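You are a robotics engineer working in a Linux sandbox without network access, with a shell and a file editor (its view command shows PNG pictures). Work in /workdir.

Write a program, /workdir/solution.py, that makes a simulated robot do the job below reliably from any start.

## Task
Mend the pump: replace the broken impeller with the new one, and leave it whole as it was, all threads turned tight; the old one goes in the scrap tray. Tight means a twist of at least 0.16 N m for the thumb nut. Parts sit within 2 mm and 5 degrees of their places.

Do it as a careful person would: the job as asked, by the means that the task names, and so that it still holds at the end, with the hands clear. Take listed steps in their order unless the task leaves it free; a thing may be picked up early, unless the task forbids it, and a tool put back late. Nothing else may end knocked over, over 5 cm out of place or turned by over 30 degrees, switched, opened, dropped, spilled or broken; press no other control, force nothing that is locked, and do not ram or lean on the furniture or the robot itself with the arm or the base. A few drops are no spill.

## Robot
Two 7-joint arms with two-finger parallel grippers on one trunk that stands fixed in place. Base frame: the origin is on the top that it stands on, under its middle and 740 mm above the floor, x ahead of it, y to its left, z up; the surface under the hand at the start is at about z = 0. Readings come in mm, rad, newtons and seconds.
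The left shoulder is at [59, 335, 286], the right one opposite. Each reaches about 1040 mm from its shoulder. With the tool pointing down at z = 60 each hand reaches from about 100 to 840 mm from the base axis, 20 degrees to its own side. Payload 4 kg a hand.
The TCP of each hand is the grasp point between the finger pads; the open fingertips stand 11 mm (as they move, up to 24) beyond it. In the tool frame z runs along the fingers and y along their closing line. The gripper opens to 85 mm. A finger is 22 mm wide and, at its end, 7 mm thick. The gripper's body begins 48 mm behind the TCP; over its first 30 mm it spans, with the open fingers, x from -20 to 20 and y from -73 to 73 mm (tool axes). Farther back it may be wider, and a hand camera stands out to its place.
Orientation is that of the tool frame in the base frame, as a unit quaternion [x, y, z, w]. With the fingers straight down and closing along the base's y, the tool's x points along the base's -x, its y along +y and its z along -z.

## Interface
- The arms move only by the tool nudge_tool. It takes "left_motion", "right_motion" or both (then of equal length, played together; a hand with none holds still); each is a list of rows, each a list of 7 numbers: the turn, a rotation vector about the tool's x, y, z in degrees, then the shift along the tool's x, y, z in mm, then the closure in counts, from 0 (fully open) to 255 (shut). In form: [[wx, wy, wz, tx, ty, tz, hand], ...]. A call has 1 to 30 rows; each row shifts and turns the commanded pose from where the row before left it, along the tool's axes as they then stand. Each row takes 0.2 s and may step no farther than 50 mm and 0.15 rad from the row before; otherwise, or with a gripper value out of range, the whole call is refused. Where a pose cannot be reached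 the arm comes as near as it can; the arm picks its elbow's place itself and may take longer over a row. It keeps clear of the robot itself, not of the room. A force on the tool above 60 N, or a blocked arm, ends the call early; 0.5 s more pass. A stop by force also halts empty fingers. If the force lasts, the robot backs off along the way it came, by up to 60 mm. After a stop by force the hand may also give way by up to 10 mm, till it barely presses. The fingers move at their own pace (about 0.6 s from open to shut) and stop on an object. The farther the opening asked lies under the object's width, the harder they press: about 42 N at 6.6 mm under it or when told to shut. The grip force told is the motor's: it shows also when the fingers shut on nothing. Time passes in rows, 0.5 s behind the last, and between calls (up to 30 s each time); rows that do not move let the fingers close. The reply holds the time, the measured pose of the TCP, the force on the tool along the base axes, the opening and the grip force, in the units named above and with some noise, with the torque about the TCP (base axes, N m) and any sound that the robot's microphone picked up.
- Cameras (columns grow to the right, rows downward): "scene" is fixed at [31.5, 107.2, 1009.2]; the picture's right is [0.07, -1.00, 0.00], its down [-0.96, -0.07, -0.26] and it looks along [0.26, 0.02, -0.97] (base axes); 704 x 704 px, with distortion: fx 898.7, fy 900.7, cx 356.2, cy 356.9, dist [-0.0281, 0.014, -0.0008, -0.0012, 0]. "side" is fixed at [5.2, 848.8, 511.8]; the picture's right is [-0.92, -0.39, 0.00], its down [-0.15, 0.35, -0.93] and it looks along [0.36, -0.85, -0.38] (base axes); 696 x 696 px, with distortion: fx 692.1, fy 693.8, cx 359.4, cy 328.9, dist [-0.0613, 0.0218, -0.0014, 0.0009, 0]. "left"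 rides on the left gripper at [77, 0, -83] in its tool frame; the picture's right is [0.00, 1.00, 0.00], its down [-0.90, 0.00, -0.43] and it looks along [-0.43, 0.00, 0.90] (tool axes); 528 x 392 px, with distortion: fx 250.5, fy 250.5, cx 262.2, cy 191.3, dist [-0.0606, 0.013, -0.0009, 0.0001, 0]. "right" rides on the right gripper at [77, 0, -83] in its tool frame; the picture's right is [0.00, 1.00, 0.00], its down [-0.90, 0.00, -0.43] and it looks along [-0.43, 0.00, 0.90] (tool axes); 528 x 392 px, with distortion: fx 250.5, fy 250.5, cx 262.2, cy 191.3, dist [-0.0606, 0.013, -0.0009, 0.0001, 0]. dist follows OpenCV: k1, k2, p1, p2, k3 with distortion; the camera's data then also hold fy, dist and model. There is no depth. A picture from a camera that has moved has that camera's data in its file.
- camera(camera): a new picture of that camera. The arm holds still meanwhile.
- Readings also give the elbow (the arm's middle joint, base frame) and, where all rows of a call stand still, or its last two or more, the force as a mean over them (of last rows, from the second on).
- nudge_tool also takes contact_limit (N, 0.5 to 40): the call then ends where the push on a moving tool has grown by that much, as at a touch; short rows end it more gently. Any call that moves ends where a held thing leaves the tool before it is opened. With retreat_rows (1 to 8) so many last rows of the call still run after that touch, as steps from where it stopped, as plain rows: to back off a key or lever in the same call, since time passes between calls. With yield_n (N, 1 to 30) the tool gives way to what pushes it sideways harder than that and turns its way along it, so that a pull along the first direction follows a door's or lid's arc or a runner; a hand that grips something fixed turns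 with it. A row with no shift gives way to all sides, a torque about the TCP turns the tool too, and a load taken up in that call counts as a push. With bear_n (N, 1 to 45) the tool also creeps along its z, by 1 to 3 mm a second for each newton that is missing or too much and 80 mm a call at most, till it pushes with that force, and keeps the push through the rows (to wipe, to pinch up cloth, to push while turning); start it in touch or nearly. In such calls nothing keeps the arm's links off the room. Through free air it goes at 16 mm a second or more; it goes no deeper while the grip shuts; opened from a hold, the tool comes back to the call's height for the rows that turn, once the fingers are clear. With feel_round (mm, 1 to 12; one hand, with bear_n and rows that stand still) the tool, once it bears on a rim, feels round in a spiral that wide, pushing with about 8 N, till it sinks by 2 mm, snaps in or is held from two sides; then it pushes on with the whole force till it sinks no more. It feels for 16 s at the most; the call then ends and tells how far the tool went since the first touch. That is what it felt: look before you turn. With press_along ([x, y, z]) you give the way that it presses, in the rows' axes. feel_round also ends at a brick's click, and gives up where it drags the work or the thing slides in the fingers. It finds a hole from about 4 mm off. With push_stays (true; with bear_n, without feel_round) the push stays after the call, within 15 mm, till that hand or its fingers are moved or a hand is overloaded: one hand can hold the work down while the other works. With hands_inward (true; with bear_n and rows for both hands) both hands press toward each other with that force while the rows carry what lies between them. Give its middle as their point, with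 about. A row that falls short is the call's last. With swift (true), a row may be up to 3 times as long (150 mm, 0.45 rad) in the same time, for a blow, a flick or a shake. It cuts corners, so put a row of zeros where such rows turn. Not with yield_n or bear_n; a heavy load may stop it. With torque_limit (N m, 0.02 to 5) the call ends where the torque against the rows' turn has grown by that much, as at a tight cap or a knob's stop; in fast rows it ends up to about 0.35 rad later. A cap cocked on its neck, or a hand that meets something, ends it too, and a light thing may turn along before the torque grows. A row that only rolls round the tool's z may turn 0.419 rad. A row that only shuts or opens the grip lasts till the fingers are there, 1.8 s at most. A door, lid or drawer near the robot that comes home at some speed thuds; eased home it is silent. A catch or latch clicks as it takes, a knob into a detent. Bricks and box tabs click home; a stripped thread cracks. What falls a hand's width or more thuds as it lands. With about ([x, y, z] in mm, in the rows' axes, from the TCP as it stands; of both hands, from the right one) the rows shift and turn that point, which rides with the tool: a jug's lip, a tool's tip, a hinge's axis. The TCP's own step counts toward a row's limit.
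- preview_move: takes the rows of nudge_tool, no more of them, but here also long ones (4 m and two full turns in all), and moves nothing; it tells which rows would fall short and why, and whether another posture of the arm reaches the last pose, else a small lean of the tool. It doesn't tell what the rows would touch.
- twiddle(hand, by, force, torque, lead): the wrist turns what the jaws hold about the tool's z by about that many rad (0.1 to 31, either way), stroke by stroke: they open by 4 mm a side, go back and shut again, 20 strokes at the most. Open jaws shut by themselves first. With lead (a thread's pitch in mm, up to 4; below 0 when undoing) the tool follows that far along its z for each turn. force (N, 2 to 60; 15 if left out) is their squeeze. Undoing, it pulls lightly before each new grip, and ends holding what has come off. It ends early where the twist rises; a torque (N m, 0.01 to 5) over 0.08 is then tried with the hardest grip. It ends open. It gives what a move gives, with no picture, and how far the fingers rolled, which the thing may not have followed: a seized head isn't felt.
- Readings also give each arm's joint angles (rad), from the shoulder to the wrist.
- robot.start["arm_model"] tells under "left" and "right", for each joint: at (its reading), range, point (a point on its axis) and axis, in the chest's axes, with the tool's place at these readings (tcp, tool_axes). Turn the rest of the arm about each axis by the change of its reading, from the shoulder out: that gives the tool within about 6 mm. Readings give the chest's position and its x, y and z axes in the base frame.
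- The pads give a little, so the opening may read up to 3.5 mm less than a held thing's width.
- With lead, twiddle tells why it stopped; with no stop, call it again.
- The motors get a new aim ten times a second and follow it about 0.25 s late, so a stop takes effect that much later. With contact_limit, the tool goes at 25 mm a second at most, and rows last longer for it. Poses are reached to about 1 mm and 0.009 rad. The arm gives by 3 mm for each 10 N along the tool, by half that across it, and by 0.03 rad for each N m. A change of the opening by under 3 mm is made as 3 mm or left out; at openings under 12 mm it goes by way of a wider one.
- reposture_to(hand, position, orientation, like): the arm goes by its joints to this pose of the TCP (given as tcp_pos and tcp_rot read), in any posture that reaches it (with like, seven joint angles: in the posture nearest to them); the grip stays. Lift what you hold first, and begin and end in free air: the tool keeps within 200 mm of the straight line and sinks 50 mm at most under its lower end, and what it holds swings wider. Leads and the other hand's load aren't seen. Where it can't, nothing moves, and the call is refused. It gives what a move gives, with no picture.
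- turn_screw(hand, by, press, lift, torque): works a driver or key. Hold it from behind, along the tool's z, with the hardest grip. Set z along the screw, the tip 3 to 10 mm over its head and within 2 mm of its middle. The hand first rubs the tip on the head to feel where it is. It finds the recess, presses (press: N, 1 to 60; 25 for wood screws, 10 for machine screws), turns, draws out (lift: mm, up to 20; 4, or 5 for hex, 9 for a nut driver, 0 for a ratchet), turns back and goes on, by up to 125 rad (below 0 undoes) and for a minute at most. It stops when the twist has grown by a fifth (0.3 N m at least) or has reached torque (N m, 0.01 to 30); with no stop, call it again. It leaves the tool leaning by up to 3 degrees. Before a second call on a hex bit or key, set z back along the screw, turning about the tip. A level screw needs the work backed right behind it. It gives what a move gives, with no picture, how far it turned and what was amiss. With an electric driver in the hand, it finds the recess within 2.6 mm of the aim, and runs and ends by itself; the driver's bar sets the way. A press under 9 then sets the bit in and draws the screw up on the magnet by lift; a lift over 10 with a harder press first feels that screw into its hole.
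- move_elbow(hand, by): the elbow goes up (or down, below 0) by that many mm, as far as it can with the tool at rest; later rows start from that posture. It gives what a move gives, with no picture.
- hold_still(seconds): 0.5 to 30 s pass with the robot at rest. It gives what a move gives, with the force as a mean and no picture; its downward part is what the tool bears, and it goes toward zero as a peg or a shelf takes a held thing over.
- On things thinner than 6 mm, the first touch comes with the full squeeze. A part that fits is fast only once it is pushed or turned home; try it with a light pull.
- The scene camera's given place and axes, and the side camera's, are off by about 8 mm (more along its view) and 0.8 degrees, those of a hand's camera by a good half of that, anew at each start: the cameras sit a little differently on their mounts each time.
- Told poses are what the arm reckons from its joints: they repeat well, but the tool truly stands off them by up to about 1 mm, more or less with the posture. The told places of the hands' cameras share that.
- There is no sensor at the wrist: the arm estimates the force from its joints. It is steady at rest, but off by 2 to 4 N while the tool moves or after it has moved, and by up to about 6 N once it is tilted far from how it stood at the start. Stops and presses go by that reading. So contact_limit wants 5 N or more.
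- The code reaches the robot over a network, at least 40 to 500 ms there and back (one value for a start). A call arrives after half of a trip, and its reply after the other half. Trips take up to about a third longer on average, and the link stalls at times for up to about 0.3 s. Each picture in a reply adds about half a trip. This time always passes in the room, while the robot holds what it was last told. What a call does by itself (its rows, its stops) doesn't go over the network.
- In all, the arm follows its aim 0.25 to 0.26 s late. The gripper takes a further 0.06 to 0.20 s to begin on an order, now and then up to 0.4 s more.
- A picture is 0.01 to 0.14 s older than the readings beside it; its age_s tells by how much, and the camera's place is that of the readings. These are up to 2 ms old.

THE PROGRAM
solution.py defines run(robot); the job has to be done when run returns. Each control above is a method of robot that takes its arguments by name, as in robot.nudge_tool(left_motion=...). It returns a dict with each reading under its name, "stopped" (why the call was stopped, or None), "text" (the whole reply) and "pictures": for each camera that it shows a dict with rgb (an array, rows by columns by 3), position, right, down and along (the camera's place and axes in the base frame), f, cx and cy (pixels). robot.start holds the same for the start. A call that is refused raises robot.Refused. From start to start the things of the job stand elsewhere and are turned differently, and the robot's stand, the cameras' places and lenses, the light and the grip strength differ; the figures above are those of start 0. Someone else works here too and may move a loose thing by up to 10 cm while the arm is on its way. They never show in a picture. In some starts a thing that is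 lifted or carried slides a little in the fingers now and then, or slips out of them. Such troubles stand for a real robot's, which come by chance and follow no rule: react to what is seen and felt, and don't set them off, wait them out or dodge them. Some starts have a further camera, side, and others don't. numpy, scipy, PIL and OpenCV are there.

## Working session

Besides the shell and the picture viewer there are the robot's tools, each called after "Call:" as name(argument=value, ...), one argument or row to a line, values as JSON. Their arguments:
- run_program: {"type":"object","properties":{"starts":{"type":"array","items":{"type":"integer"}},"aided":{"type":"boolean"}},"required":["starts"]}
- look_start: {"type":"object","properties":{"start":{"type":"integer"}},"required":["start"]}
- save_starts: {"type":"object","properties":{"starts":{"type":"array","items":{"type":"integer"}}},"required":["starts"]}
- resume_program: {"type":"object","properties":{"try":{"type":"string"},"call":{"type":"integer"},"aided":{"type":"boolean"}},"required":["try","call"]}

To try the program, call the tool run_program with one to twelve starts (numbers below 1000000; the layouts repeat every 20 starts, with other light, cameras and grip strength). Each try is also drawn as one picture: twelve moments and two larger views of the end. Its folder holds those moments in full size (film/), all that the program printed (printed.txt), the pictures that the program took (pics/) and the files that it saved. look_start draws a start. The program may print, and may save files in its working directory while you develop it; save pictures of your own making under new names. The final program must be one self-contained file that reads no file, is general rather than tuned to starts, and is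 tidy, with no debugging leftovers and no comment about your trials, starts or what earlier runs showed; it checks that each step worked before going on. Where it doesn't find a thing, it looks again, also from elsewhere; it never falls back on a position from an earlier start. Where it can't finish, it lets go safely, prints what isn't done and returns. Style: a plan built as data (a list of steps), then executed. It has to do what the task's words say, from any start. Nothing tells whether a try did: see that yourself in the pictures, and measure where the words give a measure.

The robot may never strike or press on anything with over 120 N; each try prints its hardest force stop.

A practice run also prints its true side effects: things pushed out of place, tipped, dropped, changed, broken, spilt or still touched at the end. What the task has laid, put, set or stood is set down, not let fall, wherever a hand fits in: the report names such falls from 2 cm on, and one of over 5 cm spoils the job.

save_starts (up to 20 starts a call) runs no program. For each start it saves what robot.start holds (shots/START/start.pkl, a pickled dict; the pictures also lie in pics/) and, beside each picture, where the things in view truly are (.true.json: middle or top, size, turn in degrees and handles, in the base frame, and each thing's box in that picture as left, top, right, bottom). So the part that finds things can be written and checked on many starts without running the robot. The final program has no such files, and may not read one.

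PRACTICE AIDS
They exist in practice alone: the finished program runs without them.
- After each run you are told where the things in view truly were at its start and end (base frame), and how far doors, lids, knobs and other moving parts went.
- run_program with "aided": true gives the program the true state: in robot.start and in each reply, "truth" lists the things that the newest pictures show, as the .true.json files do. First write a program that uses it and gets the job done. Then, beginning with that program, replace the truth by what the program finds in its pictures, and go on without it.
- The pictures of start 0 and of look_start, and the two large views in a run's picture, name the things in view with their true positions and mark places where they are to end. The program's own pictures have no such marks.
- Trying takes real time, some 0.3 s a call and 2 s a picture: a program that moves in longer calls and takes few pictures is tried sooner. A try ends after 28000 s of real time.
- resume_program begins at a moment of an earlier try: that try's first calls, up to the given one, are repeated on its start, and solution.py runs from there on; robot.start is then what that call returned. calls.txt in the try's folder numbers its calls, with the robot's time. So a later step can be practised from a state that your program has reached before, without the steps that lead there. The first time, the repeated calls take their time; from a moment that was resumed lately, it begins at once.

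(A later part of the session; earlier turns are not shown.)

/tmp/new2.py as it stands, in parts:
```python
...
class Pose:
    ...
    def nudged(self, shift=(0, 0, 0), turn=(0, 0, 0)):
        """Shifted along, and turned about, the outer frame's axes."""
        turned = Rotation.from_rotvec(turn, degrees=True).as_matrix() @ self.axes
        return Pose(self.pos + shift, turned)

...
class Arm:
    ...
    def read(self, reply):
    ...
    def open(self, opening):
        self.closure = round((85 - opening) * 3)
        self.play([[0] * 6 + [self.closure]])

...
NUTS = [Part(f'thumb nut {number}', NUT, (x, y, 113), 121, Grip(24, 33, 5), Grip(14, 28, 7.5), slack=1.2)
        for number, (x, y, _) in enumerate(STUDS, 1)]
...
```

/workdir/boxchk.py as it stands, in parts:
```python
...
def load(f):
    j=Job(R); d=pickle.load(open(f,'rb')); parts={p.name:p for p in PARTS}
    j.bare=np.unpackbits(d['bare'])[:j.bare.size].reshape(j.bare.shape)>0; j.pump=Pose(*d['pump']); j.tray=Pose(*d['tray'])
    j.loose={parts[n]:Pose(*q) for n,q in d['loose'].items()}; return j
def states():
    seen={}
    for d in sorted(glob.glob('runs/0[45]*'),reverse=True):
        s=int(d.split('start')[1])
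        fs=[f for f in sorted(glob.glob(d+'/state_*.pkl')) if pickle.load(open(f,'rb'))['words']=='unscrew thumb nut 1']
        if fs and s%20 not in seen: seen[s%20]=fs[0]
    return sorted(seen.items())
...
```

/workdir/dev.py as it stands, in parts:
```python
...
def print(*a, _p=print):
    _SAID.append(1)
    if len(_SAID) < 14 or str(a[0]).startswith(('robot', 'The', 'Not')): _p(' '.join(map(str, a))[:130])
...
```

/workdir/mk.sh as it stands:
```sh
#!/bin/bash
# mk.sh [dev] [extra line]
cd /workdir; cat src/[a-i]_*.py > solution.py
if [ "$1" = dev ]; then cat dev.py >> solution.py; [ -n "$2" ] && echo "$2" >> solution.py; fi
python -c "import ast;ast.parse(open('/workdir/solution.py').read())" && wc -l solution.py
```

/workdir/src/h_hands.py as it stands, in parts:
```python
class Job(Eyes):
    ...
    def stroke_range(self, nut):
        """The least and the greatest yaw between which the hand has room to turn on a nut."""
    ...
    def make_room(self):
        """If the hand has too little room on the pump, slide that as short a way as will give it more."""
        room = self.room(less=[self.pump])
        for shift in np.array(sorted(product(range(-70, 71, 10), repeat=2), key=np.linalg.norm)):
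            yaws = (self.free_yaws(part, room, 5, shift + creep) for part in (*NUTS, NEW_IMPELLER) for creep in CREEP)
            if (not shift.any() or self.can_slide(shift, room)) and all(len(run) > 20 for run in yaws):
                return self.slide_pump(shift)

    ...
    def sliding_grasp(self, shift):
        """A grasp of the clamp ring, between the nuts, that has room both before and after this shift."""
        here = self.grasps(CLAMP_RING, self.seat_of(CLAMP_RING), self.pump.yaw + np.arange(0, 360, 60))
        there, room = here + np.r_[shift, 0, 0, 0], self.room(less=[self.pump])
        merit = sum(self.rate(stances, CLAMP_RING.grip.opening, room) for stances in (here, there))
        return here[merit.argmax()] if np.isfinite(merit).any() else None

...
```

```bash
cd /workdir; cat > q2.py <<'E'
import time
exec(open('boxchk.py').read().split("if __name__")[0])
for s,f in states():
    j=load(f); got=[]
    j.slide_pump=lambda shift: got.append((shift, j.sliding_grasp(shift) is not None))
    t=time.time(); j.make_room(); t=time.time()-t
    if got and got[0][0].any(): j.pump=j.pump.nudged((*got[0][0],0))
    print(s,j.pump.xy,got,[int(np.ptp(j.stroke_range(n))) for n in NUTS],f'{t:.1f}s')
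E
python q2.py
```

```text
0 [275.  33.] [(array([0, 0]), True)] [200, 200, 200] 0.1s
1 [320. -49.] [(array([0, 0]), True)] [168, 200, 200] 0.1s
2 [330.  23.] [(array([0, 0]), True)] [180, 200, 200] 0.1s
3 [ 273. -108.] [(array([0, 0]), True)] [200, 200, 200] 0.1s
4 [202. -81.] [(array([0, 0]), True)] [200, 200, 200] 0.1s
5 [205. -53.] [(array([0, 0]), True)] [200, 200, 200] 0.1s
6 [171.  -5.] [(array([0, 0]), True)] [200, 200, 183] 0.1s
7 [187. -57.] [(array([0, 0]), True)] [200, 200, 200] 0.1s
8 [ 226. -106.] [(array([0, 0]), True)] [200, 200, 200] 0.1s
9 [245.   5.] [(array([0, 0]), True)] [200, 200, 200] 0.1s
10 [283. -60.] [(array([0, 0]), True)] [200, 200, 200] 0.1s
11 [ 336. -188.] [(array([-30,   0]), True)] [132, 200, 200] 0.1s
12 [344. -49.] [(array([-20,  20]), True)] [171, 200, 200] 0.1s
13 [356.  46.] [(array([0, 0]), True)] [165, 200, 200] 0.1s
14 [187. -25.] [(array([0, 0]), True)] [200, 200, 200] 0.1s
15 [ 323. -103.] [(array([0, 0]), True)] [162, 200, 200] 0.1s
16 [309. -59.] [(array([0, 0]), True)] [198, 200, 200] 0.1s
17 [241.   4.] [(array([0, 0]), True)] [200, 200, 200] 0.1s
18 [227. -99.] [(array([0, 0]), True)] [200, 200, 200] 0.1s
19 [237. -91.] [(array([0, 0]), True)] [200, 200, 200] 0.1s
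```

```bash
cd /workdir; ./mk.sh dev "SHORT = True"; cat stage.py >> solution.py; python -c "import ast;ast.parse(open('solution.py').read())"; python -m pyflakes /tmp/new2.py 2>&1 | head
```

```text
1841 solution.py
python3.13: No module named pyflakes
```

Call:
run_program(
  starts=[4,12,13,15,6,14,16,18,3],
  aided=true,
)

```text
start 4: the program ran to its end; ended at 1699 s after 848 calls; force stops 0; side effects: none; picture: runs/068_start4/film.png
truly, at the start (base frame, mm): pump motor middle [202.0, -82.0, 61.0], turned -121.0 degrees; new impeller middle [361.0, -226.0, 8.0], turned -19.0 degrees; pump housing middle [193.0, -96.0, 97.0], turned -121.0 degrees; clamp ring middle [208.0, -72.0, 116.0], turned -121.0 degrees; lock cap middle [202.0, -82.0, 94.0], turned -121.0 degrees; thumb nut middle [226.0, -127.0, 123.0], turned -121.0 degrees; thumb nut middle [228.0, -38.0, 123.0], turned -121.0 degrees; thumb nut middle [151.0, -81.0, 123.0], turned -121.0 degrees; broken impeller middle [202.0, -82.0, 79.0], turned -121.0 degrees; scrap tray top [191.0, 122.0, 4.0], turned -85.0 degrees; pump leaflet middle [589.0, 140.0, 133.0], turned -90.0 degrees; pointer post middle [450.0, -530.0, 30.0], turned 0.0 degrees; wheel stand middle [531.0, -410.0, 50.0], turned 0.0 degrees; pointer nut middle [580.0, -530.0, 10.0], turned 0.0 degrees; pointer middle [325.0, -530.0, 5.0], turned 6.0 degrees; crown middle [415.0, 190.0, 9.0], turned -90.0 degrees
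truly, at the end (base frame, mm): pump motor middle [178.0, -150.0, 61.0], turned -116.0 degrees; new impeller middle [178.0, -150.0, 79.0], turned 5.0 degrees; coin trap middle [178.0, -150.0, 86.0], turned -115.0 degrees; pump housing middle [171.0, -165.0, 97.0], turned -115.0 degrees; clamp ring middle [183.0, -141.0, 117.0], turned -116.0 degrees; lock cap middle [178.0, -150.0, 94.0], turned -100.0 degrees; thumb nut middle [207.0, -192.0, 124.0], turned 128.0 degrees; thumb nut middle [200.0, -104.0, 124.0], turned 128.0 degrees; thumb nut middle [127.0, -154.0, 124.0], turned 138.0 degrees; broken impeller middle [190.0, 124.0, 12.0], turned -90.0 degrees; scrap tray top [191.0, 122.0, 4.0], turned -85.0 degrees; scrap tray middle [191.0, 122.0, 11.0], turned -85.0 degrees; small tier middle [310.0, 195.0, 12.0], turned -90.0 degrees; fountain base middle [337.0, 490.0, 40.0], turned -90.0 degrees; switch knob middle [220.0, 215.0, 9.0], turned -20.0 degrees; auger middle [230.0, 640.0, 79.0], turned -70.0 degrees
case pump (180, -150)
999 Could not put on the housing: the spout does not point as it did
The pump is mended.
robot 1699 s, real 1352 s, cpu 51, calls 848, pictures 172

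start 12: the program ran to its end; ended at 1340 s after 577 calls; force stops 0; side effects: none; picture: runs/068_start12/film.png
truly, at the start (base frame, mm): pump motor middle [364.0, -69.0, 61.0], turned -91.0 degrees; new impeller middle [182.0, -3.0, 8.0], turned 6.0 degrees; coin trap middle [364.0, -69.0, 86.0], turned -91.0 degrees; pump housing middle [364.0, -85.0, 97.0], turned -91.0 degrees; clamp ring middle [364.0, -57.0, 116.0], turned -91.0 degrees; lock cap middle [364.0, -69.0, 94.0], turned -91.0 degrees; thumb nut middle [408.0, -95.0, 123.0], turned -91.0 degrees; thumb nut middle [364.0, -18.0, 123.0], turned -91.0 degrees; thumb nut middle [319.0, -94.0, 123.0], turned -91.0 degrees; broken impeller middle [364.0, -69.0, 79.0], turned -91.0 degrees; scrap tray top [193.0, 115.0, 4.0], turned -107.0 degrees; pump leaflet middle [589.0, 140.0, 133.0], turned -90.0 degrees; crown middle [415.0, 190.0, 9.0], turned -90.0 degrees; wheel stand middle [531.0, -410.0, 50.0], turned 0.0 degrees; small tier middle [310.0, 195.0, 12.0], turned -90.0 degrees; wheel disc middle [290.0, -395.0, 16.0], turned 14.0 degrees
truly, at the end (base frame, mm): pump motor middle [333.0, -69.0, 61.0], turned -90.0 degrees; new impeller middle [333.0, -69.0, 79.0], turned -30.0 degrees; coin trap middle [401.0, 121.0, 20.0], turned -90.0 degrees; pump housing middle [379.0, -304.0, 31.0], turned -60.0 degrees; clamp ring middle [181.0, 132.0, 8.0], turned -90.0 degrees; lock cap middle [333.0, -69.0, 94.0], turned -105.0 degrees; thumb nut middle [371.0, 60.0, 11.0], turned 9.0 degrees; thumb nut middle [291.0, 61.0, 11.0], turned 20.0 degrees; thumb nut middle [351.0, -220.0, 11.0], turned -13.0 degrees; broken impeller middle [175.0, -182.0, 12.0],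 turned -106.0 degrees; scrap tray top [175.0, -184.0, 4.0], turned -37.0 degrees; fountain base middle [338.0, 490.0, 40.0], turned -90.0 degrees; auger middle [230.0, 640.0, 79.0], turned -70.0 degrees; medium tier middle [253.0, 320.0, 13.0], turned -90.0 degrees; auger nut middle [215.0, 570.0, 12.0], turned -90.0 degrees; prize wheel leaflet middle [675.0, -187.0, 133.0], turned 0.0 degrees
case tray (175, -185)
1180 Could not slide the pump back to where it stood: the clamp ring does not stay put
1229 Could not slide the pump back to where it stood: the clamp ring does not stay put
1278 Could not slide the pump back to where it stood: the clamp ring does not stay put
1327 Could not slide the pump back to where it stood: the clamp ring does not stay put
Not done: slide the pump back to where it stood; see that the broken impeller is in the tray; take the hand away
robot 1339 s, real 874 s, cpu 50, calls 577, pictures 135

start 13: the program ran to its end; ended at 938 s after 472 calls; force stops 0; side effects: none; picture: runs/068_start13/film.png
truly, at the start (base frame, mm): pump motor middle [355.0, 46.0, 61.0], turned -94.0 degrees; new impeller middle [389.0, -127.0, 8.0], turned 38.0 degrees; coin trap middle [355.0, 46.0, 86.0], turned -94.0 degrees; pump housing middle [354.0, 30.0, 97.0], turned -94.0 degrees; clamp ring middle [356.0, 58.0, 116.0], turned -94.0 degrees; lock cap middle [355.0, 46.0, 94.0], turned -94.0 degrees; thumb nut middle [397.0, 18.0, 123.0], turned -94.0 degrees; thumb nut middle [359.0, 97.0, 123.0], turned -94.0 degrees; thumb nut middle [309.0, 24.0, 123.0], turned -94.0 degrees; broken impeller middle [355.0, 46.0, 79.0], turned -94.0 degrees; scrap tray top [145.0, 36.0, 4.0], turned -109.0 degrees; pump leaflet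 middle [589.0, 140.0, 133.0], turned -90.0 degrees; crown middle [415.0, 190.0, 9.0], turned -90.0 degrees; large tier middle [400.0, 310.0, 13.0], turned -90.0 degrees; small tier middle [310.0, 195.0, 12.0], turned -90.0 degrees; medium tier middle [253.0, 320.0, 13.0], turned -90.0 degrees
truly, at the end (base frame, mm): pump motor middle [356.0, 46.0, 61.0], turned -94.0 degrees; new impeller middle [356.0, 46.0, 79.0], turned 26.0 degrees; coin trap middle [230.0, 150.0, 20.0], turned -125.0 degrees; pump housing middle [158.0, 86.0, 31.0], turned -59.0 degrees; clamp ring middle [171.0, -48.0, 8.0], turned -94.0 degrees; lock cap middle [356.0, 46.0, 94.0], turned -95.0 degrees; thumb nut middle [230.0, 90.0, 11.0], turned 19.0 degrees; thumb nut middle [230.0, 10.0, 11.0], turned 75.0 degrees; thumb nut middle [270.0, -80.0, 11.0], turned 47.0 degrees; broken impeller middle [136.0, -196.0, 12.0], turned -135.0 degrees; scrap tray top [134.0, -200.0, 4.0], turned -89.0 degrees; scrap tray middle [134.0, -200.0, 11.0], turned -89.0 degrees; small tier middle [310.0, 195.0, 12.0], turned -90.0 degrees; fountain base middle [338.0, 490.0, 40.0], turned -90.0 degrees; switch knob middle [220.0, 215.0, 9.0], turned -20.0 degrees; auger middle [230.0, 640.0, 79.0], turned -70.0 degrees
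case tray (135, -200)
The pump is mended.
robot 938 s, real 706 s, cpu 25, calls 472, pictures 95

start 15: the program ran to its end; ended at 992 s after 468 calls; force stops 0; side effects: none; picture: runs/068_start15/film.png
truly, at the start (base frame, mm): pump motor middle [324.0, -104.0, 61.0], turned -94.0 degrees; new impeller middle [159.0, 8.0, 8.0], turned -111.0 degrees; coin trap middle [324.0, -104.0, 86.0], turned -94.0 degrees; pump housing middle [323.0, -120.0, 97.0], turned -94.0 degrees; clamp ring middle [325.0, -92.0, 116.0], turned -94.0 degrees; lock cap middle [324.0, -104.0, 94.0], turned -94.0 degrees; thumb nut middle [366.0, -132.0, 123.0], turned -94.0 degrees; thumb nut middle [327.0, -53.0, 123.0], turned -94.0 degrees; thumb nut middle [278.0, -126.0, 123.0], turned -94.0 degrees; broken impeller middle [324.0, -104.0, 79.0], turned -94.0 degrees; scrap tray top [189.0, 121.0, 4.0], turned -111.0 degrees; pump leaflet middle [589.0, 140.0, 133.0], turned -90.0 degrees; wheel stand middle [531.0, -410.0, 50.0], turned 0.0 degrees; prize wheel leaflet middle [675.0, -187.0, 133.0], turned 0.0 degrees; wheel disc middle [290.0, -395.0, 16.0], turned 14.0 degrees; pointer post middle [450.0, -530.0, 30.0], turned 0.0 degrees
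truly, at the end (base frame, mm): pump motor middle [323.0, -103.0, 61.0], turned -94.0 degrees; new impeller middle [323.0, -103.0, 79.0], turned -94.0 degrees; coin trap middle [290.0, 92.0, 20.0], turned -95.0 degrees; pump housing middle [408.0, 97.0, 31.0], turned -64.0 degrees; clamp ring middle [367.0, -270.0, 8.0], turned -124.0 degrees; lock cap middle [323.0, -103.0, 94.0], turned 147.0 degrees; thumb nut middle [400.0, 11.0, 11.0], turned -16.0 degrees; thumb nut middle [280.0, 21.0, 11.0], turned 13.0 degrees; thumb nut middle [350.0, 42.0, 11.0], turned 49.0 degrees; broken impeller middle [157.0, -163.0, 12.0], turned -1.0 degrees; scrap tray top [157.0, -163.0, 4.0], turned 19.0 degrees; scrap tray middle [157.0, -163.0, 11.0], turned 19.0 degrees; small tier middle [310.0, 195.0, 12.0], turned -90.0 degrees; fountain base middle [338.0, 490.0, 40.0], turned -90.0 degrees; switch knob middle [220.0, 215.0, 9.0], turned -20.0 degrees; auger middle [230.0, 640.0, 79.0], turned -70.0 degrees
case tray (155, -165)
The pump is mended.
robot 992 s, real 725 s, cpu 25, calls 468, pictures 95

start 6: the program ran to its end; ended at 567 s after 219 calls; force stops 0; side effects: none; picture: runs/068_start6/film.png
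truly, at the start (base frame, mm): pump motor middle [171.0, -6.0, 61.0], turned -120.0 degrees; new impeller middle [312.0, -222.0, 8.0], turned 69.0 degrees; pump housing middle [162.0, -20.0, 97.0], turned -120.0 degrees; clamp ring middle [176.0, 4.0, 116.0], turned -120.0 degrees; lock cap middle [171.0, -6.0, 94.0], turned -120.0 degrees; thumb nut middle [196.0, -50.0, 123.0], turned -120.0 degrees; thumb nut middle [196.0, 38.0, 123.0], turned -120.0 degrees; thumb nut middle [120.0, -6.0, 123.0], turned -120.0 degrees; broken impeller middle [171.0, -6.0, 79.0], turned -120.0 degrees; scrap tray top [351.0, 55.0, 4.0], turned 81.0 degrees; pump leaflet middle [589.0, 140.0, 133.0], turned -90.0 degrees; small tier middle [310.0, 195.0, 12.0], turned -90.0 degrees; crown middle [415.0, 190.0, 9.0], turned -90.0 degrees; scrap tray middle [351.0, 55.0, 11.0], turned 81.0 degrees; switch knob middle [220.0, 215.0, 9.0], turned -20.0 degrees; large tier middle [400.0, 310.0, 13.0], turned -90.0 degrees
truly, at the end (base frame, mm): pump motor middle [172.0, -7.0, 61.0], turned -120.0 degrees; new impeller middle [312.0, -222.0, 8.0], turned 69.0 degrees; coin trap middle [171.0, -7.0, 86.0], turned -120.0 degrees; pump housing middle [163.0, -21.0, 97.0], turned -120.0 degrees; clamp ring middle [177.0, 3.0, 117.0], turned -120.0 degrees; lock cap middle [172.0, -7.0, 94.0], turned -120.0 degrees; thumb nut middle [197.0, -51.0, 124.0], turned 112.0 degrees; thumb nut middle [197.0, 38.0, 123.0], turned -120.0 degrees; thumb nut middle [121.0, -7.0, 123.0], turned -120.0 degrees; broken impeller middle [171.0, -7.0, 79.0], turned -120.0 degrees; scrap tray top [351.0, 55.0, 4.0], turned 81.0 degrees; scrap tray middle [351.0, 55.0, 11.0], turned 81.0 degrees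; switch knob middle [220.0, 215.0, 9.0], turned -20.0 degrees; small tier middle [310.0, 195.0, 12.0], turned -90.0 degrees; crown middle [415.0, 190.0, 9.0], turned -90.0 degrees; wheel disc middle [290.0, -395.0, 16.0], turned 14.0 degrees
case nut (455, -190)
The pump is mended.
robot 567 s, real 431 s, cpu 16, calls 219, pictures 36

start 14: the program ran to its end; ended at 555 s after 223 calls; force stops 0; side effects: none; picture: runs/068_start14/film.png
truly, at the start (base frame, mm): pump motor middle [187.0, -25.0, 61.0], turned -89.0 degrees; new impeller middle [388.0, -111.0, 8.0], turned 61.0 degrees; coin trap middle [187.0, -25.0, 86.0], turned -89.0 degrees; pump housing middle [187.0, -42.0, 97.0], turned -89.0 degrees; clamp ring middle [187.0, -14.0, 116.0], turned -89.0 degrees; lock cap middle [187.0, -25.0, 94.0], turned -89.0 degrees; thumb nut middle [232.0, -50.0, 123.0], turned -89.0 degrees; thumb nut middle [186.0, 25.0, 123.0], turned -89.0 degrees; thumb nut middle [143.0, -52.0, 123.0], turned -89.0 degrees; broken impeller middle [187.0, -25.0, 79.0], turned -89.0 degrees; scrap tray top [352.0, 125.0, 4.0], turned -61.0 degrees; pump leaflet middle [589.0, 190.0, 133.0], turned -90.0 degrees; crown middle [415.0, 240.0, 9.0], turned -90.0 degrees; scrap tray middle [352.0, 125.0, 11.0], turned -61.0 degrees; small tier middle [310.0, 245.0, 12.0], turned -90.0 degrees; large tier middle [400.0, 360.0, 13.0], turned -90.0 degrees
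truly, at the end (base frame, mm): pump motor middle [189.0, -26.0, 61.0], turned -89.0 degrees; new impeller middle [388.0, -111.0, 8.0], turned 61.0 degrees; coin trap middle [189.0, -26.0, 86.0], turned -89.0 degrees; pump housing middle [189.0, -42.0, 97.0], turned -89.0 degrees; clamp ring middle [188.0, -14.0, 117.0], turned -89.0 degrees; lock cap middle [189.0, -26.0, 94.0], turned -89.0 degrees; thumb nut middle [233.0, -50.0, 124.0], turned 164.0 degrees; thumb nut middle [188.0, 25.0, 123.0], turned -89.0 degrees; thumb nut middle [145.0, -52.0, 123.0], turned -89.0 degrees; broken impeller middle [189.0, -26.0, 79.0], turned -89.0 degrees; scrap tray top [352.0, 125.0, 4.0], turned -61.0 degrees; scrap tray middle [352.0, 125.0, 11.0], turned -61.0 degrees; wheel disc middle [290.0, -345.0, 16.0], turned 14.0 degrees; small tier middle [310.0, 245.0, 12.0], turned -90.0 degrees; switch knob middle [220.0, 265.0, 9.0], turned -20.0 degrees; crown middle [415.0, 240.0, 9.0], turned -90.0 degrees
case nut (474, -45)
The pump is mended.
robot 555 s, real 417 s, cpu 19, calls 223, pictures 39

start 16: the program ran to its end; ended at 523 s after 216 calls; force stops 0; side effects: none; picture: runs/068_start16/film.png
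truly, at the start (base frame, mm): pump motor middle [309.0, -58.0, 61.0], turned -84.0 degrees; new impeller middle [316.0, -232.0, 8.0], turned -31.0 degrees; coin trap middle [309.0, -58.0, 86.0], turned -84.0 degrees; pump housing middle [311.0, -75.0, 97.0], turned -84.0 degrees; clamp ring middle [308.0, -47.0, 116.0], turned -84.0 degrees; lock cap middle [309.0, -58.0, 94.0], turned -84.0 degrees; thumb nut middle [356.0, -80.0, 123.0], turned -84.0 degrees; thumb nut middle [304.0, -8.0, 123.0], turned -84.0 degrees; thumb nut middle [268.0, -88.0, 123.0], turned -84.0 degrees; broken impeller middle [309.0, -58.0, 79.0], turned -84.0 degrees; scrap tray top [147.0, 62.0, 4.0], turned -75.0 degrees; pump leaflet middle [589.0, 140.0, 133.0], turned -90.0 degrees; wheel disc middle [290.0, -395.0, 16.0], turned 14.0 degrees; crown middle [415.0, 190.0, 9.0], turned -90.0 degrees; wheel stand middle [531.0, -410.0, 50.0], turned 0.0 degrees; small tier middle [310.0, 195.0, 12.0], turned -90.0 degrees
truly, at the end (base frame, mm): pump motor middle [311.0, -59.0, 61.0], turned -85.0 degrees; new impeller middle [316.0, -232.0, 8.0], turned -31.0 degrees; coin trap middle [311.0, -59.0, 86.0], turned -85.0 degrees; pump housing middle [312.0, -75.0, 97.0], turned -85.0 degrees; clamp ring middle [310.0, -47.0, 117.0], turned -85.0 degrees; lock cap middle [311.0, -59.0, 94.0], turned -85.0 degrees; thumb nut middle [357.0, -80.0, 124.0], turned -96.0 degrees; thumb nut middle [306.0, -8.0, 123.0], turned -85.0 degrees; thumb nut middle [269.0, -88.0, 123.0], turned -85.0 degrees; broken impeller middle [311.0, -59.0, 79.0], turned -85.0 degrees; scrap tray top [147.0, 62.0, 4.0], turned -75.0 degrees; scrap tray middle [147.0, 62.0, 11.0], turned -75.0 degrees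; crown middle [415.0, 190.0, 9.0], turned -90.0 degrees; small tier middle [310.0, 195.0, 12.0], turned -90.0 degrees; pump leaflet middle [589.0, 140.0, 133.0], turned -90.0 degrees; prize wheel leaflet middle [675.0, -186.0, 133.0], turned 0.0 degrees
case nut (478, 10)
The pump is mended.
robot 523 s, real 397 s, cpu 14, calls 216, pictures 38

start 18: the program ran to its end; ended at 1571 s after 789 calls; force stops 0; side effects: none; picture: runs/068_start18/film.png
truly, at the start (base frame, mm): pump motor middle [227.0, -100.0, 61.0], turned -63.0 degrees; new impeller middle [391.0, 120.0, 8.0], turned -86.0 degrees; coin trap middle [227.0, -100.0, 86.0], turned -63.0 degrees; pump housing middle [235.0, -115.0, 97.0], turned -63.0 degrees; clamp ring middle [222.0, -90.0, 116.0], turned -63.0 degrees; lock cap middle [227.0, -100.0, 94.0], turned -63.0 degrees; thumb nut middle [278.0, -103.0, 123.0], turned -63.0 degrees; thumb nut middle [204.0, -55.0, 123.0], turned -63.0 degrees; thumb nut middle [199.0, -143.0, 123.0], turned -63.0 degrees; broken impeller middle [227.0, -100.0, 79.0], turned -63.0 degrees; scrap tray top [262.0, 91.0, 4.0], turned -86.0 degrees; pointer post middle [450.0, -530.0, 30.0], turned 0.0 degrees; wheel stand middle [531.0, -410.0, 50.0], turned 0.0 degrees; pump leaflet middle [589.0, 140.0, 133.0], turned -90.0 degrees; pointer middle [325.0, -530.0, 5.0], turned 6.0 degrees; wheel disc middle [290.0, -395.0, 16.0], turned 14.0 degrees
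truly, at the end (base frame, mm): pump motor middle [198.0, -168.0, 61.0], turned -68.0 degrees; new impeller middle [199.0, -168.0, 79.0], turned -67.0 degrees; coin trap middle [198.0, -168.0, 86.0], turned -68.0 degrees; pump housing middle [205.0, -184.0, 97.0], turned -67.0 degrees; clamp ring middle [194.0, -159.0, 117.0], turned -68.0 degrees; lock cap middle [198.0, -168.0, 94.0], turned -68.0 degrees; thumb nut middle [249.0, -175.0, 124.0], turned 34.0 degrees; thumb nut middle [179.0, -121.0, 124.0], turned 179.0 degrees; thumb nut middle [167.0, -209.0, 124.0], turned -173.0 degrees; broken impeller middle [261.0, 92.0, 12.0], turned -105.0 degrees; scrap tray top [262.0, 91.0, 4.0], turned -86.0 degrees; scrap tray middle [262.0, 91.0, 11.0], turned -86.0 degrees; small tier middle [310.0, 195.0, 12.0], turned -90.0 degrees; fountain base middle [337.0, 490.0, 40.0], turned -90.0 degrees; switch knob middle [220.0, 215.0, 9.0], turned -20.0 degrees; auger middle [230.0, 640.0, 79.0], turned -70.0 degrees
case pump (200, -165)
1394 Could not screw on thumb nut 1: thumb nut 1 has not run down
The pump is mended.
robot 1571 s, real 1267 s, cpu 34, calls 789, pictures 155

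start 3: the program ran to its end; ended at 1588 s after 760 calls; force stops 0; side effects: none; picture: runs/068_start3/film.png
truly, at the start (base frame, mm): pump motor middle [274.0, -107.0, 61.0], turned -84.0 degrees; new impeller middle [424.0, -211.0, 8.0], turned 3.0 degrees; pump housing middle [276.0, -123.0, 97.0], turned -84.0 degrees; clamp ring middle [273.0, -95.0, 116.0], turned -84.0 degrees; lock cap middle [274.0, -107.0, 94.0], turned -84.0 degrees; thumb nut middle [321.0, -128.0, 123.0], turned -84.0 degrees; thumb nut middle [269.0, -56.0, 123.0], turned -84.0 degrees; thumb nut middle [233.0, -136.0, 123.0], turned -84.0 degrees; broken impeller middle [274.0, -107.0, 79.0], turned -84.0 degrees; scrap tray top [227.0, 66.0, 4.0], turned -83.0 degrees; pump leaflet middle [589.0, 140.0, 133.0], turned -90.0 degrees; pointer post middle [450.0, -530.0, 30.0], turned 0.0 degrees; wheel stand middle [531.0, -410.0, 50.0], turned 0.0 degrees; pointer middle [325.0, -530.0, 5.0], turned 6.0 degrees; pointer nut middle [580.0, -530.0, 10.0], turned 0.0 degrees; wheel disc middle [290.0, -395.0, 16.0], turned 14.0 degrees
truly, at the end (base frame, mm): pump motor middle [274.0, -105.0, 61.0], turned -84.0 degrees; new impeller middle [274.0, -105.0, 79.0], turned -144.0 degrees; coin trap middle [273.0, -105.0, 86.0], turned -84.0 degrees; pump housing middle [276.0, -121.0, 97.0], turned -84.0 degrees; clamp ring middle [273.0, -93.0, 117.0], turned -84.0 degrees; lock cap middle [274.0, -105.0, 94.0], turned -69.0 degrees; thumb nut middle [321.0, -126.0, 124.0], turned 171.0 degrees; thumb nut middle [269.0, -55.0, 124.0], turned 160.0 degrees; thumb nut middle [233.0, -135.0, 124.0], turned 174.0 degrees; broken impeller middle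 [227.0, 66.0, 12.0], turned -105.0 degrees; scrap tray top [227.0, 66.0, 4.0], turned -83.0 degrees; scrap tray middle [227.0, 66.0, 11.0], turned -83.0 degrees; small tier middle [310.0, 195.0, 12.0], turned -90.0 degrees; fountain base middle [338.0, 490.0, 40.0], turned -90.0 degrees; switch knob middle [220.0, 215.0, 9.0], turned -20.0 degrees; auger middle [230.0, 640.0, 79.0], turned -70.0 degrees
case None None
The pump is mended.
robot 1588 s, real 1198 s, cpu 29, calls 760, pictures 142
```

```bash
cd /workdir; grep -n -B14 -A14 "TROUBLE" runs/068_start18/trace.txt | sed -E 's/ +/ /g' | cut -c1-260; echo; grep -n -B22 -A3 "TROUBLE" runs/068_start4/trace.txt | sed -E 's/ +/ /g' | cut -c1-200; grep -h SLID runs/068_*/trace.txt | cut -c1-120
```

```text
247- 1366.0 #687 sight thumb nut s=0.94 n=62 at=[349.5 -79.7 0. ] d=[0.2 0. 0. ] err=[-0.5 0.3] dyaw=161 z=0 tilt=0
248- 1369.5 #690 sight thumb nut s=0.91 n=84 at=[349.6 -79.8 -0. ] d=[ 0.1 -0.1 -0. ] err=[-0.4 0.2] dyaw=161 z=0 tilt=0
249- 1375.3 #695 take_hold thumb nut s=0.88 n=59 at=[349.7 -79.5 0. ] yaw=-157.4 d=[0.2 0.2 0. ] err=[-0.3 0.5] dyaw=161 z=0 tilt=0
250- 1375.3 #695 HOLD thumb nut 1 hold=[ 1.1 0.1 28. ] w=23.1 ff=38.6 stance=[349.6 -80.4 28. -97.4 0.4] q=[ 0.6 0.7 -0.2 2.1 0.3 0.5 0.4]
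251- 1381.5 #698 check_hold z=150.9 hold=[ 1.1 0.1 28. ] s=0.97 err=[-0.5 -0.2] dyaw=161 z=151 tilt=0
252- 1381.5 #698 sight_pump pump motor s=1.00 n=153 at=[ 230.5 -126.5 0. ] yaw=-67.4 d=[ 0.2 -0.1 0. ] err=[-0.5 -0.5] dyaw=-0 z=0 tilt=0
253- 1383.0 #700 check_hold z=131.3 hold=[ 1.1 0.1 28. ] s=0.97 err=[-0.2 -0.2] dyaw=161 z=131 tilt=0
254- 1383.0 #700 sight_pump pump motor s=0.99 n=144 at=[ 230.5 -126.4 0. ] yaw=-67.3 d=[0.1 0.1 0. ] err=[-0.5 -0.4] dyaw=-0 z=0 tilt=0
255- 1386.5 #704 settle off=[ 0.4 -0.3 -0.8 0.2 -0.1]
256- 1389.2 #706 lower short=4.8 off=[ 0.2 -0.1] F=[ 0.6 -2.1 1.9]
257- 1389.2 #707 check_hold z=118.9 hold=[ 1.1 0.1 28. ] s=0.93 err=[0.3 0.1] dyaw=162 z=119 tilt=0
258- 1393.4 #709 !nudge_tool stopped in row 8 (right hand): the torque grew by the amount asked; the commanded pose is now the measured one rolled=None p=[ 281.7 -133.7 146.7] w=23.1 q=[ 0.4 0.3 -0.4 2.2 0.2 0.7 1. ]
259- 1394.5 #711 sight_pump pump motor s=1.00 n=196 at=[ 231. -126.5 0. ] yaw=-67.4 d=[ 0.5 -0.1 0. ] err=[-0. -0.5] dyaw=-0 z=0 tilt=0
260- 1394.5 #711 above_seat thumb nut 1 5.4 s=0.90 err=[ 0.6 -0.1] dyaw=-135 z=119 tilt=0
261: 1394.5 #711 ** TROUBLE thumb nut 1 has not run down [screw_on]
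262- 1394.5 #711 == put things right
263- 1400.5 #714 SWING right by free_hands
264- 1400.5 #714 == screw on thumb nut 1
265- 1403.9 #716 sight_pump pump motor s=1.00 n=184 at=[ 230.5 -126.4 0. ] yaw=-67.5 d=[-0.5 0.1 0. ] err=[-0.5 -0.4] dyaw=-1 z=0 tilt=0
266- 1407.2 #719 sight_pump pump motor s=0.99 n=153 at=[ 230.9 -126.5 -0. ] yaw=-67.4 d=[ 0.4 -0.1 -0. ] err=[-0.1 -0.5] dyaw=-0 z=0 tilt=0
267- 1413.2 #724 RANGE [-211. -11.] pump [231.0, -126.0] -67.0 nuts [(1, 135.0), (2, 247.0), (3, 254.0)]
268- 1506.9 #753 sight_pump pump motor s=1.00 n=123 at=[ 231.3 -126. 0. ] yaw=-67.2 d=[0.4 0.5 0. ] err=[ 0.3 -0. ] dyaw=-0 z=0 tilt=0
269- 1539.8 #766 sight_pump pump motor s=0.75 n=143 at=[ 230.6 -126.3 0.2] yaw=-67.1 d=[-0.6 -0.3 0.2] err=[-0.4 -0.3] dyaw=-0 z=0 tilt=0
270- 1539.8 #766 above_seat thumb nut 1 0.7 s=0.92 err=[-0.8 0.4] dyaw=-101 z=114 tilt=0
271- 1539.8 #766 == slide the pump back to where it stood
272- 1546.8 #770 sight_pump pump motor s=1.00 n=189 at=[ 230.9 -126.3 -0.1] yaw=-67.3 d=[ 0.3 -0. -0.1] err=[-0.1 -0.3] dyaw=-0 z=0 tilt=0
273- 1550.1 #773 sight_pump pump motor s=1.00 n=187 at=[ 231. -126. -0.1] yaw=-67.3 d=[ 0.1 0.4 -0.1] err=[-0. 0.] dyaw=-0 z=0 tilt=0
274- 1559.1 #779 sight_pump pump motor s=1.00 n=197 at=[ 198.1 -168.5 0. ] yaw=-68.0 d=[0.2 0.4 0. ] err=[ 0.1 -0.5] dyaw=0 z=0 tilt=0
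275- 1559.1 #779 SLID to [-31.7 -40.5] pump=[ 198.1 -168.5 0. ] yaw=-68.0 err=[ 0.1 -0.5] dyaw=0 z=0 tilt=0 pump [198.0, -168.0] -68.0 nuts [(1, 102.0), (2, 247.0), (3, 255.0)]

184- 938.1 #488 check_hold z=109.8 hold=[ 0.6 -0.1 40.9] s=0.86 err=[-0.1 -0.6] dyaw=-1 z=110 tilt=0
185- 938.1 #488 sight_pump pump motor s=0.98 n=183 at=[ 186.9 -124.6 0.2] yaw=-117.5 d=[-0.2 0.3 0.2] err=[-0.1 -0.6] dyaw=0 z=0 tilt=0
186- 947.5 #494 lower short=4.9 off=[-0.1 0.2] F=[0.7 0.7 1. ]
187- 947.5 #495 check_hold z=65.9 hold=[ 0.6 -0.1 40.9] s=0.89 err=[-0.2 0.6] dyaw=-1 z=66 tilt=0
188- 952.7 #499 sight_pump pump motor s=0.99 n=197 at=[ 186.7 -124.9 0.1] yaw=-117.5 d=[-0.1 -0.2 0.1] err=[-0.3 -0.9] dyaw=0 z=0 tilt=0
189- 952.7 #499 above_seat coin trap -0.5 s=0.97 err=[-0.3 0.1] dyaw=-1 z=66 tilt=0
190- 952.7 #499 == put on the housing
191- 959.5 #503 sight pump housing s=0.99 n=199 at=[390.3 -89.9 -0. ] d=[ 0.4 -0.7 0. ] err=[ 0.9 -0.6] dyaw=0 z=0 tilt=0
192- 963.2 #506 sight pump housing s=0.99 n=218 at=[390.1 -89.8 -0. ] d=[-0.2 0. 0. ] err=[ 0.7 -0.6] dyaw=0 z=0 tilt=0
193- 971.0 #513 take_hold pump housing s=0.97 n=209 at=[389.8 -90.1 0.1] yaw=-57.9 d=[-0.3 -0.2 0.1] err=[ 0.3 -0.8] dyaw=0 z=0 tilt=0
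194- 971.0 #513 HOLD housing hold=[-0. -0.6 68. ] w=34.1 ff=37.6 stance=[389.7 -89.6 68.1 -57.6 0.3] q=[-2.2 -0.6 -2.6 2. -0.5 0.7 2.1]
195- 976.8 #516 check_hold z=151.6 hold=[-0. -0.6 68. ] s=0.75 err=[ 0.4 -0.2] dyaw=5 z=150 tilt=1
196- 976.8 #516 sight_pump pump motor s=0.98 n=169 at=[ 186.5 -124.9 0.1] yaw=-117.6 d=[-0.2 -0. 0.1] err=[-0.5 -0.9] dyaw=0 z=0 tilt=0
197- 979.2 #518 check_hold z=115.4 hold=[-0. -0.6 68. ] s=0.56 err=[-0.7 -0.1] dyaw=4 z=114 tilt=1
198- 979.2 #518 sight_pump pump motor s=0.99 n=170 at=[ 187.2 -124.7 0.2] yaw=-117.5 d=[0.8 0.2 0.2] err=[ 0.2 -0.7] dyaw=0 z=0 tilt=0
199- 982.6 #522 settle off=[ 0.7 0.2 -0. -0.3 0.3]
200- 989.1 #524 lower short=5.2 off=[0.8 0.4] F=[ 0.3 -0.7 0.1]
201- 989.1 #525 check_hold z=66.2 hold=[-0. -0.6 68. ] s=0.63 err=[0.2 0.4] dyaw=5 z=66 tilt=0
202- 993.7 #529 sight_pump pump motor s=0.99 n=183 at=[ 186.7 -124.5 0.1] yaw=-117.5 d=[-0.6 0.3 0.1] err=[-0.3 -0.5] dyaw=0 z=0 tilt=0
203- 993.7 #529 above_seat housing -0.6 s=0.83 err=[-0.9 -0.2] dyaw=4 z=66 tilt=0
204- 998.8 #531 sight_pump pump motor s=1.00 n=206 at=[ 186.7 -124.5 0.1] yaw=-117.6 d=[ 0.1 -0. 0.1] err=[-0.3 -0.5] dyaw=0 z=0 tilt=0
205- 998.8 #531 check_spout pump housing s=0.96 n=217 at=[ 187.9 -124.4 66. ] d=[1.2 0. 0. ] err=[ 0.3 -0.2] dyaw=0 z=66 tilt=0
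206: 998.8 #531 ** TROUBLE the spout does not point as it did [check_spout < put_on]
207- 998.8 #531 == put things right
208- 1008.2 #534 SWING right by free_hands
209- 1020.1 #540 ANYWAY pump housing place=[ 186.7 -124.5 86.3] s=0.88 n=644 at=[ 187.7 -124.5 66.4] tilt=0 yaw=-122 low=66.2 TRUE [([179.0, -138.0, 97.0], 0)]
  156.8 #63     SLID to [-30   0] pump=[333.  -69.6   0. ] yaw=-90.7 err=[-1.  -0.6] dyaw=0 z=0 tilt=0 pump [334.0, -69.
   99.7 #46     SLID to [0 0] pump=[354.5  46.3   0. ] yaw=-94.0 err=[-0.5  0.3] dyaw=-0 z=0 tilt=0 pump [355.0, 46.0] -
  930.5 #468    SLID to [-0. -0.] pump=[355.7  46.3   0. ] yaw=-94.6 err=[-0.3  0.3] dyaw=-1 z=0 tilt=0 pump [356.0, 46.
   32.6 #18     SLID to [0 0] pump=[186.9 -26.2   0. ] yaw=-89.1 err=[-0.1 -1.2] dyaw=-0 z=0 tilt=0 pump [187.0, -25.0] 
  109.8 #47     SLID to [0 0] pump=[ 322.9 -104.3    0. ] yaw=-94.1 err=[-1.1 -0.3] dyaw=-0 z=0 tilt=0 pump [324.0, -104
  984.8 #464    SLID to [-0. -0.] pump=[ 322.3 -103.4    0. ] yaw=-93.9 err=[-0.7 -0.4] dyaw=0 z=0 tilt=0 pump [323.0, -
   33.1 #18     SLID to [0 0] pump=[308.8 -58.7   0. ] yaw=-84.4 err=[-0.2 -0.7] dyaw=-0 z=0 tilt=0 pump [309.0, -58.0] 
   66.4 #34     SLID to [-26.9 -64.8] pump=[ 199.3 -167.     0. ] yaw=-65.5 err=[-0.7  0. ] dyaw=-0 z=0 tilt=0 pump [200
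  114.3 #64     SLID to [30 40] pump=[ 231.2 -126.8    0. ] yaw=-67.3 err=[0.2 0.2] dyaw=-0 z=0 tilt=0 pump [231.0, -127
 1559.1 #779    SLID to [-31.7 -40.5] pump=[ 198.1 -168.5    0. ] yaw=-68.0 err=[ 0.1 -0.5] dyaw=0 z=0 tilt=0 pump [198.
   41.3 #18     SLID to [0 0] pump=[ 274.2 -107.     0. ] yaw=-84.2 err=[0.2 0. ] dyaw=-0 z=0 tilt=0 pump [274.0, -107.0
 1573.2 #750    SLID to [-0. -0.] pump=[ 273.6 -105.9    0. ] yaw=-83.8 err=[-0.4 -0.9] dyaw=0 z=0 tilt=0 pump [274.0, -
   64.3 #31     SLID to [-21.8 -67.8] pump=[ 179.1 -151.3    0. ] yaw=-119.1 err=[ 0.1 -0.3] dyaw=-0 z=0 tilt=0 pump [17
  108.8 #58     SLID to [10 30] pump=[ 188.2 -124.2    0. ] yaw=-117.4 err=[ 0.2 -0.2] dyaw=-0 z=0 tilt=0 pump [188.0, -
 1684.0 #834    SLID to [ -9.2 -27.1] pump=[ 178.  -150.3    0. ] yaw=-115.7 err=[-0.  -0.3] dyaw=0 z=0 tilt=0 pump [178
   33.6 #18     SLID to [0 0] pump=[170.6  -6.1   0. ] yaw=-119.5 err=[-0.4 -0.1] dyaw=0 z=0 tilt=0 pump [171.0, -6.0] -
```

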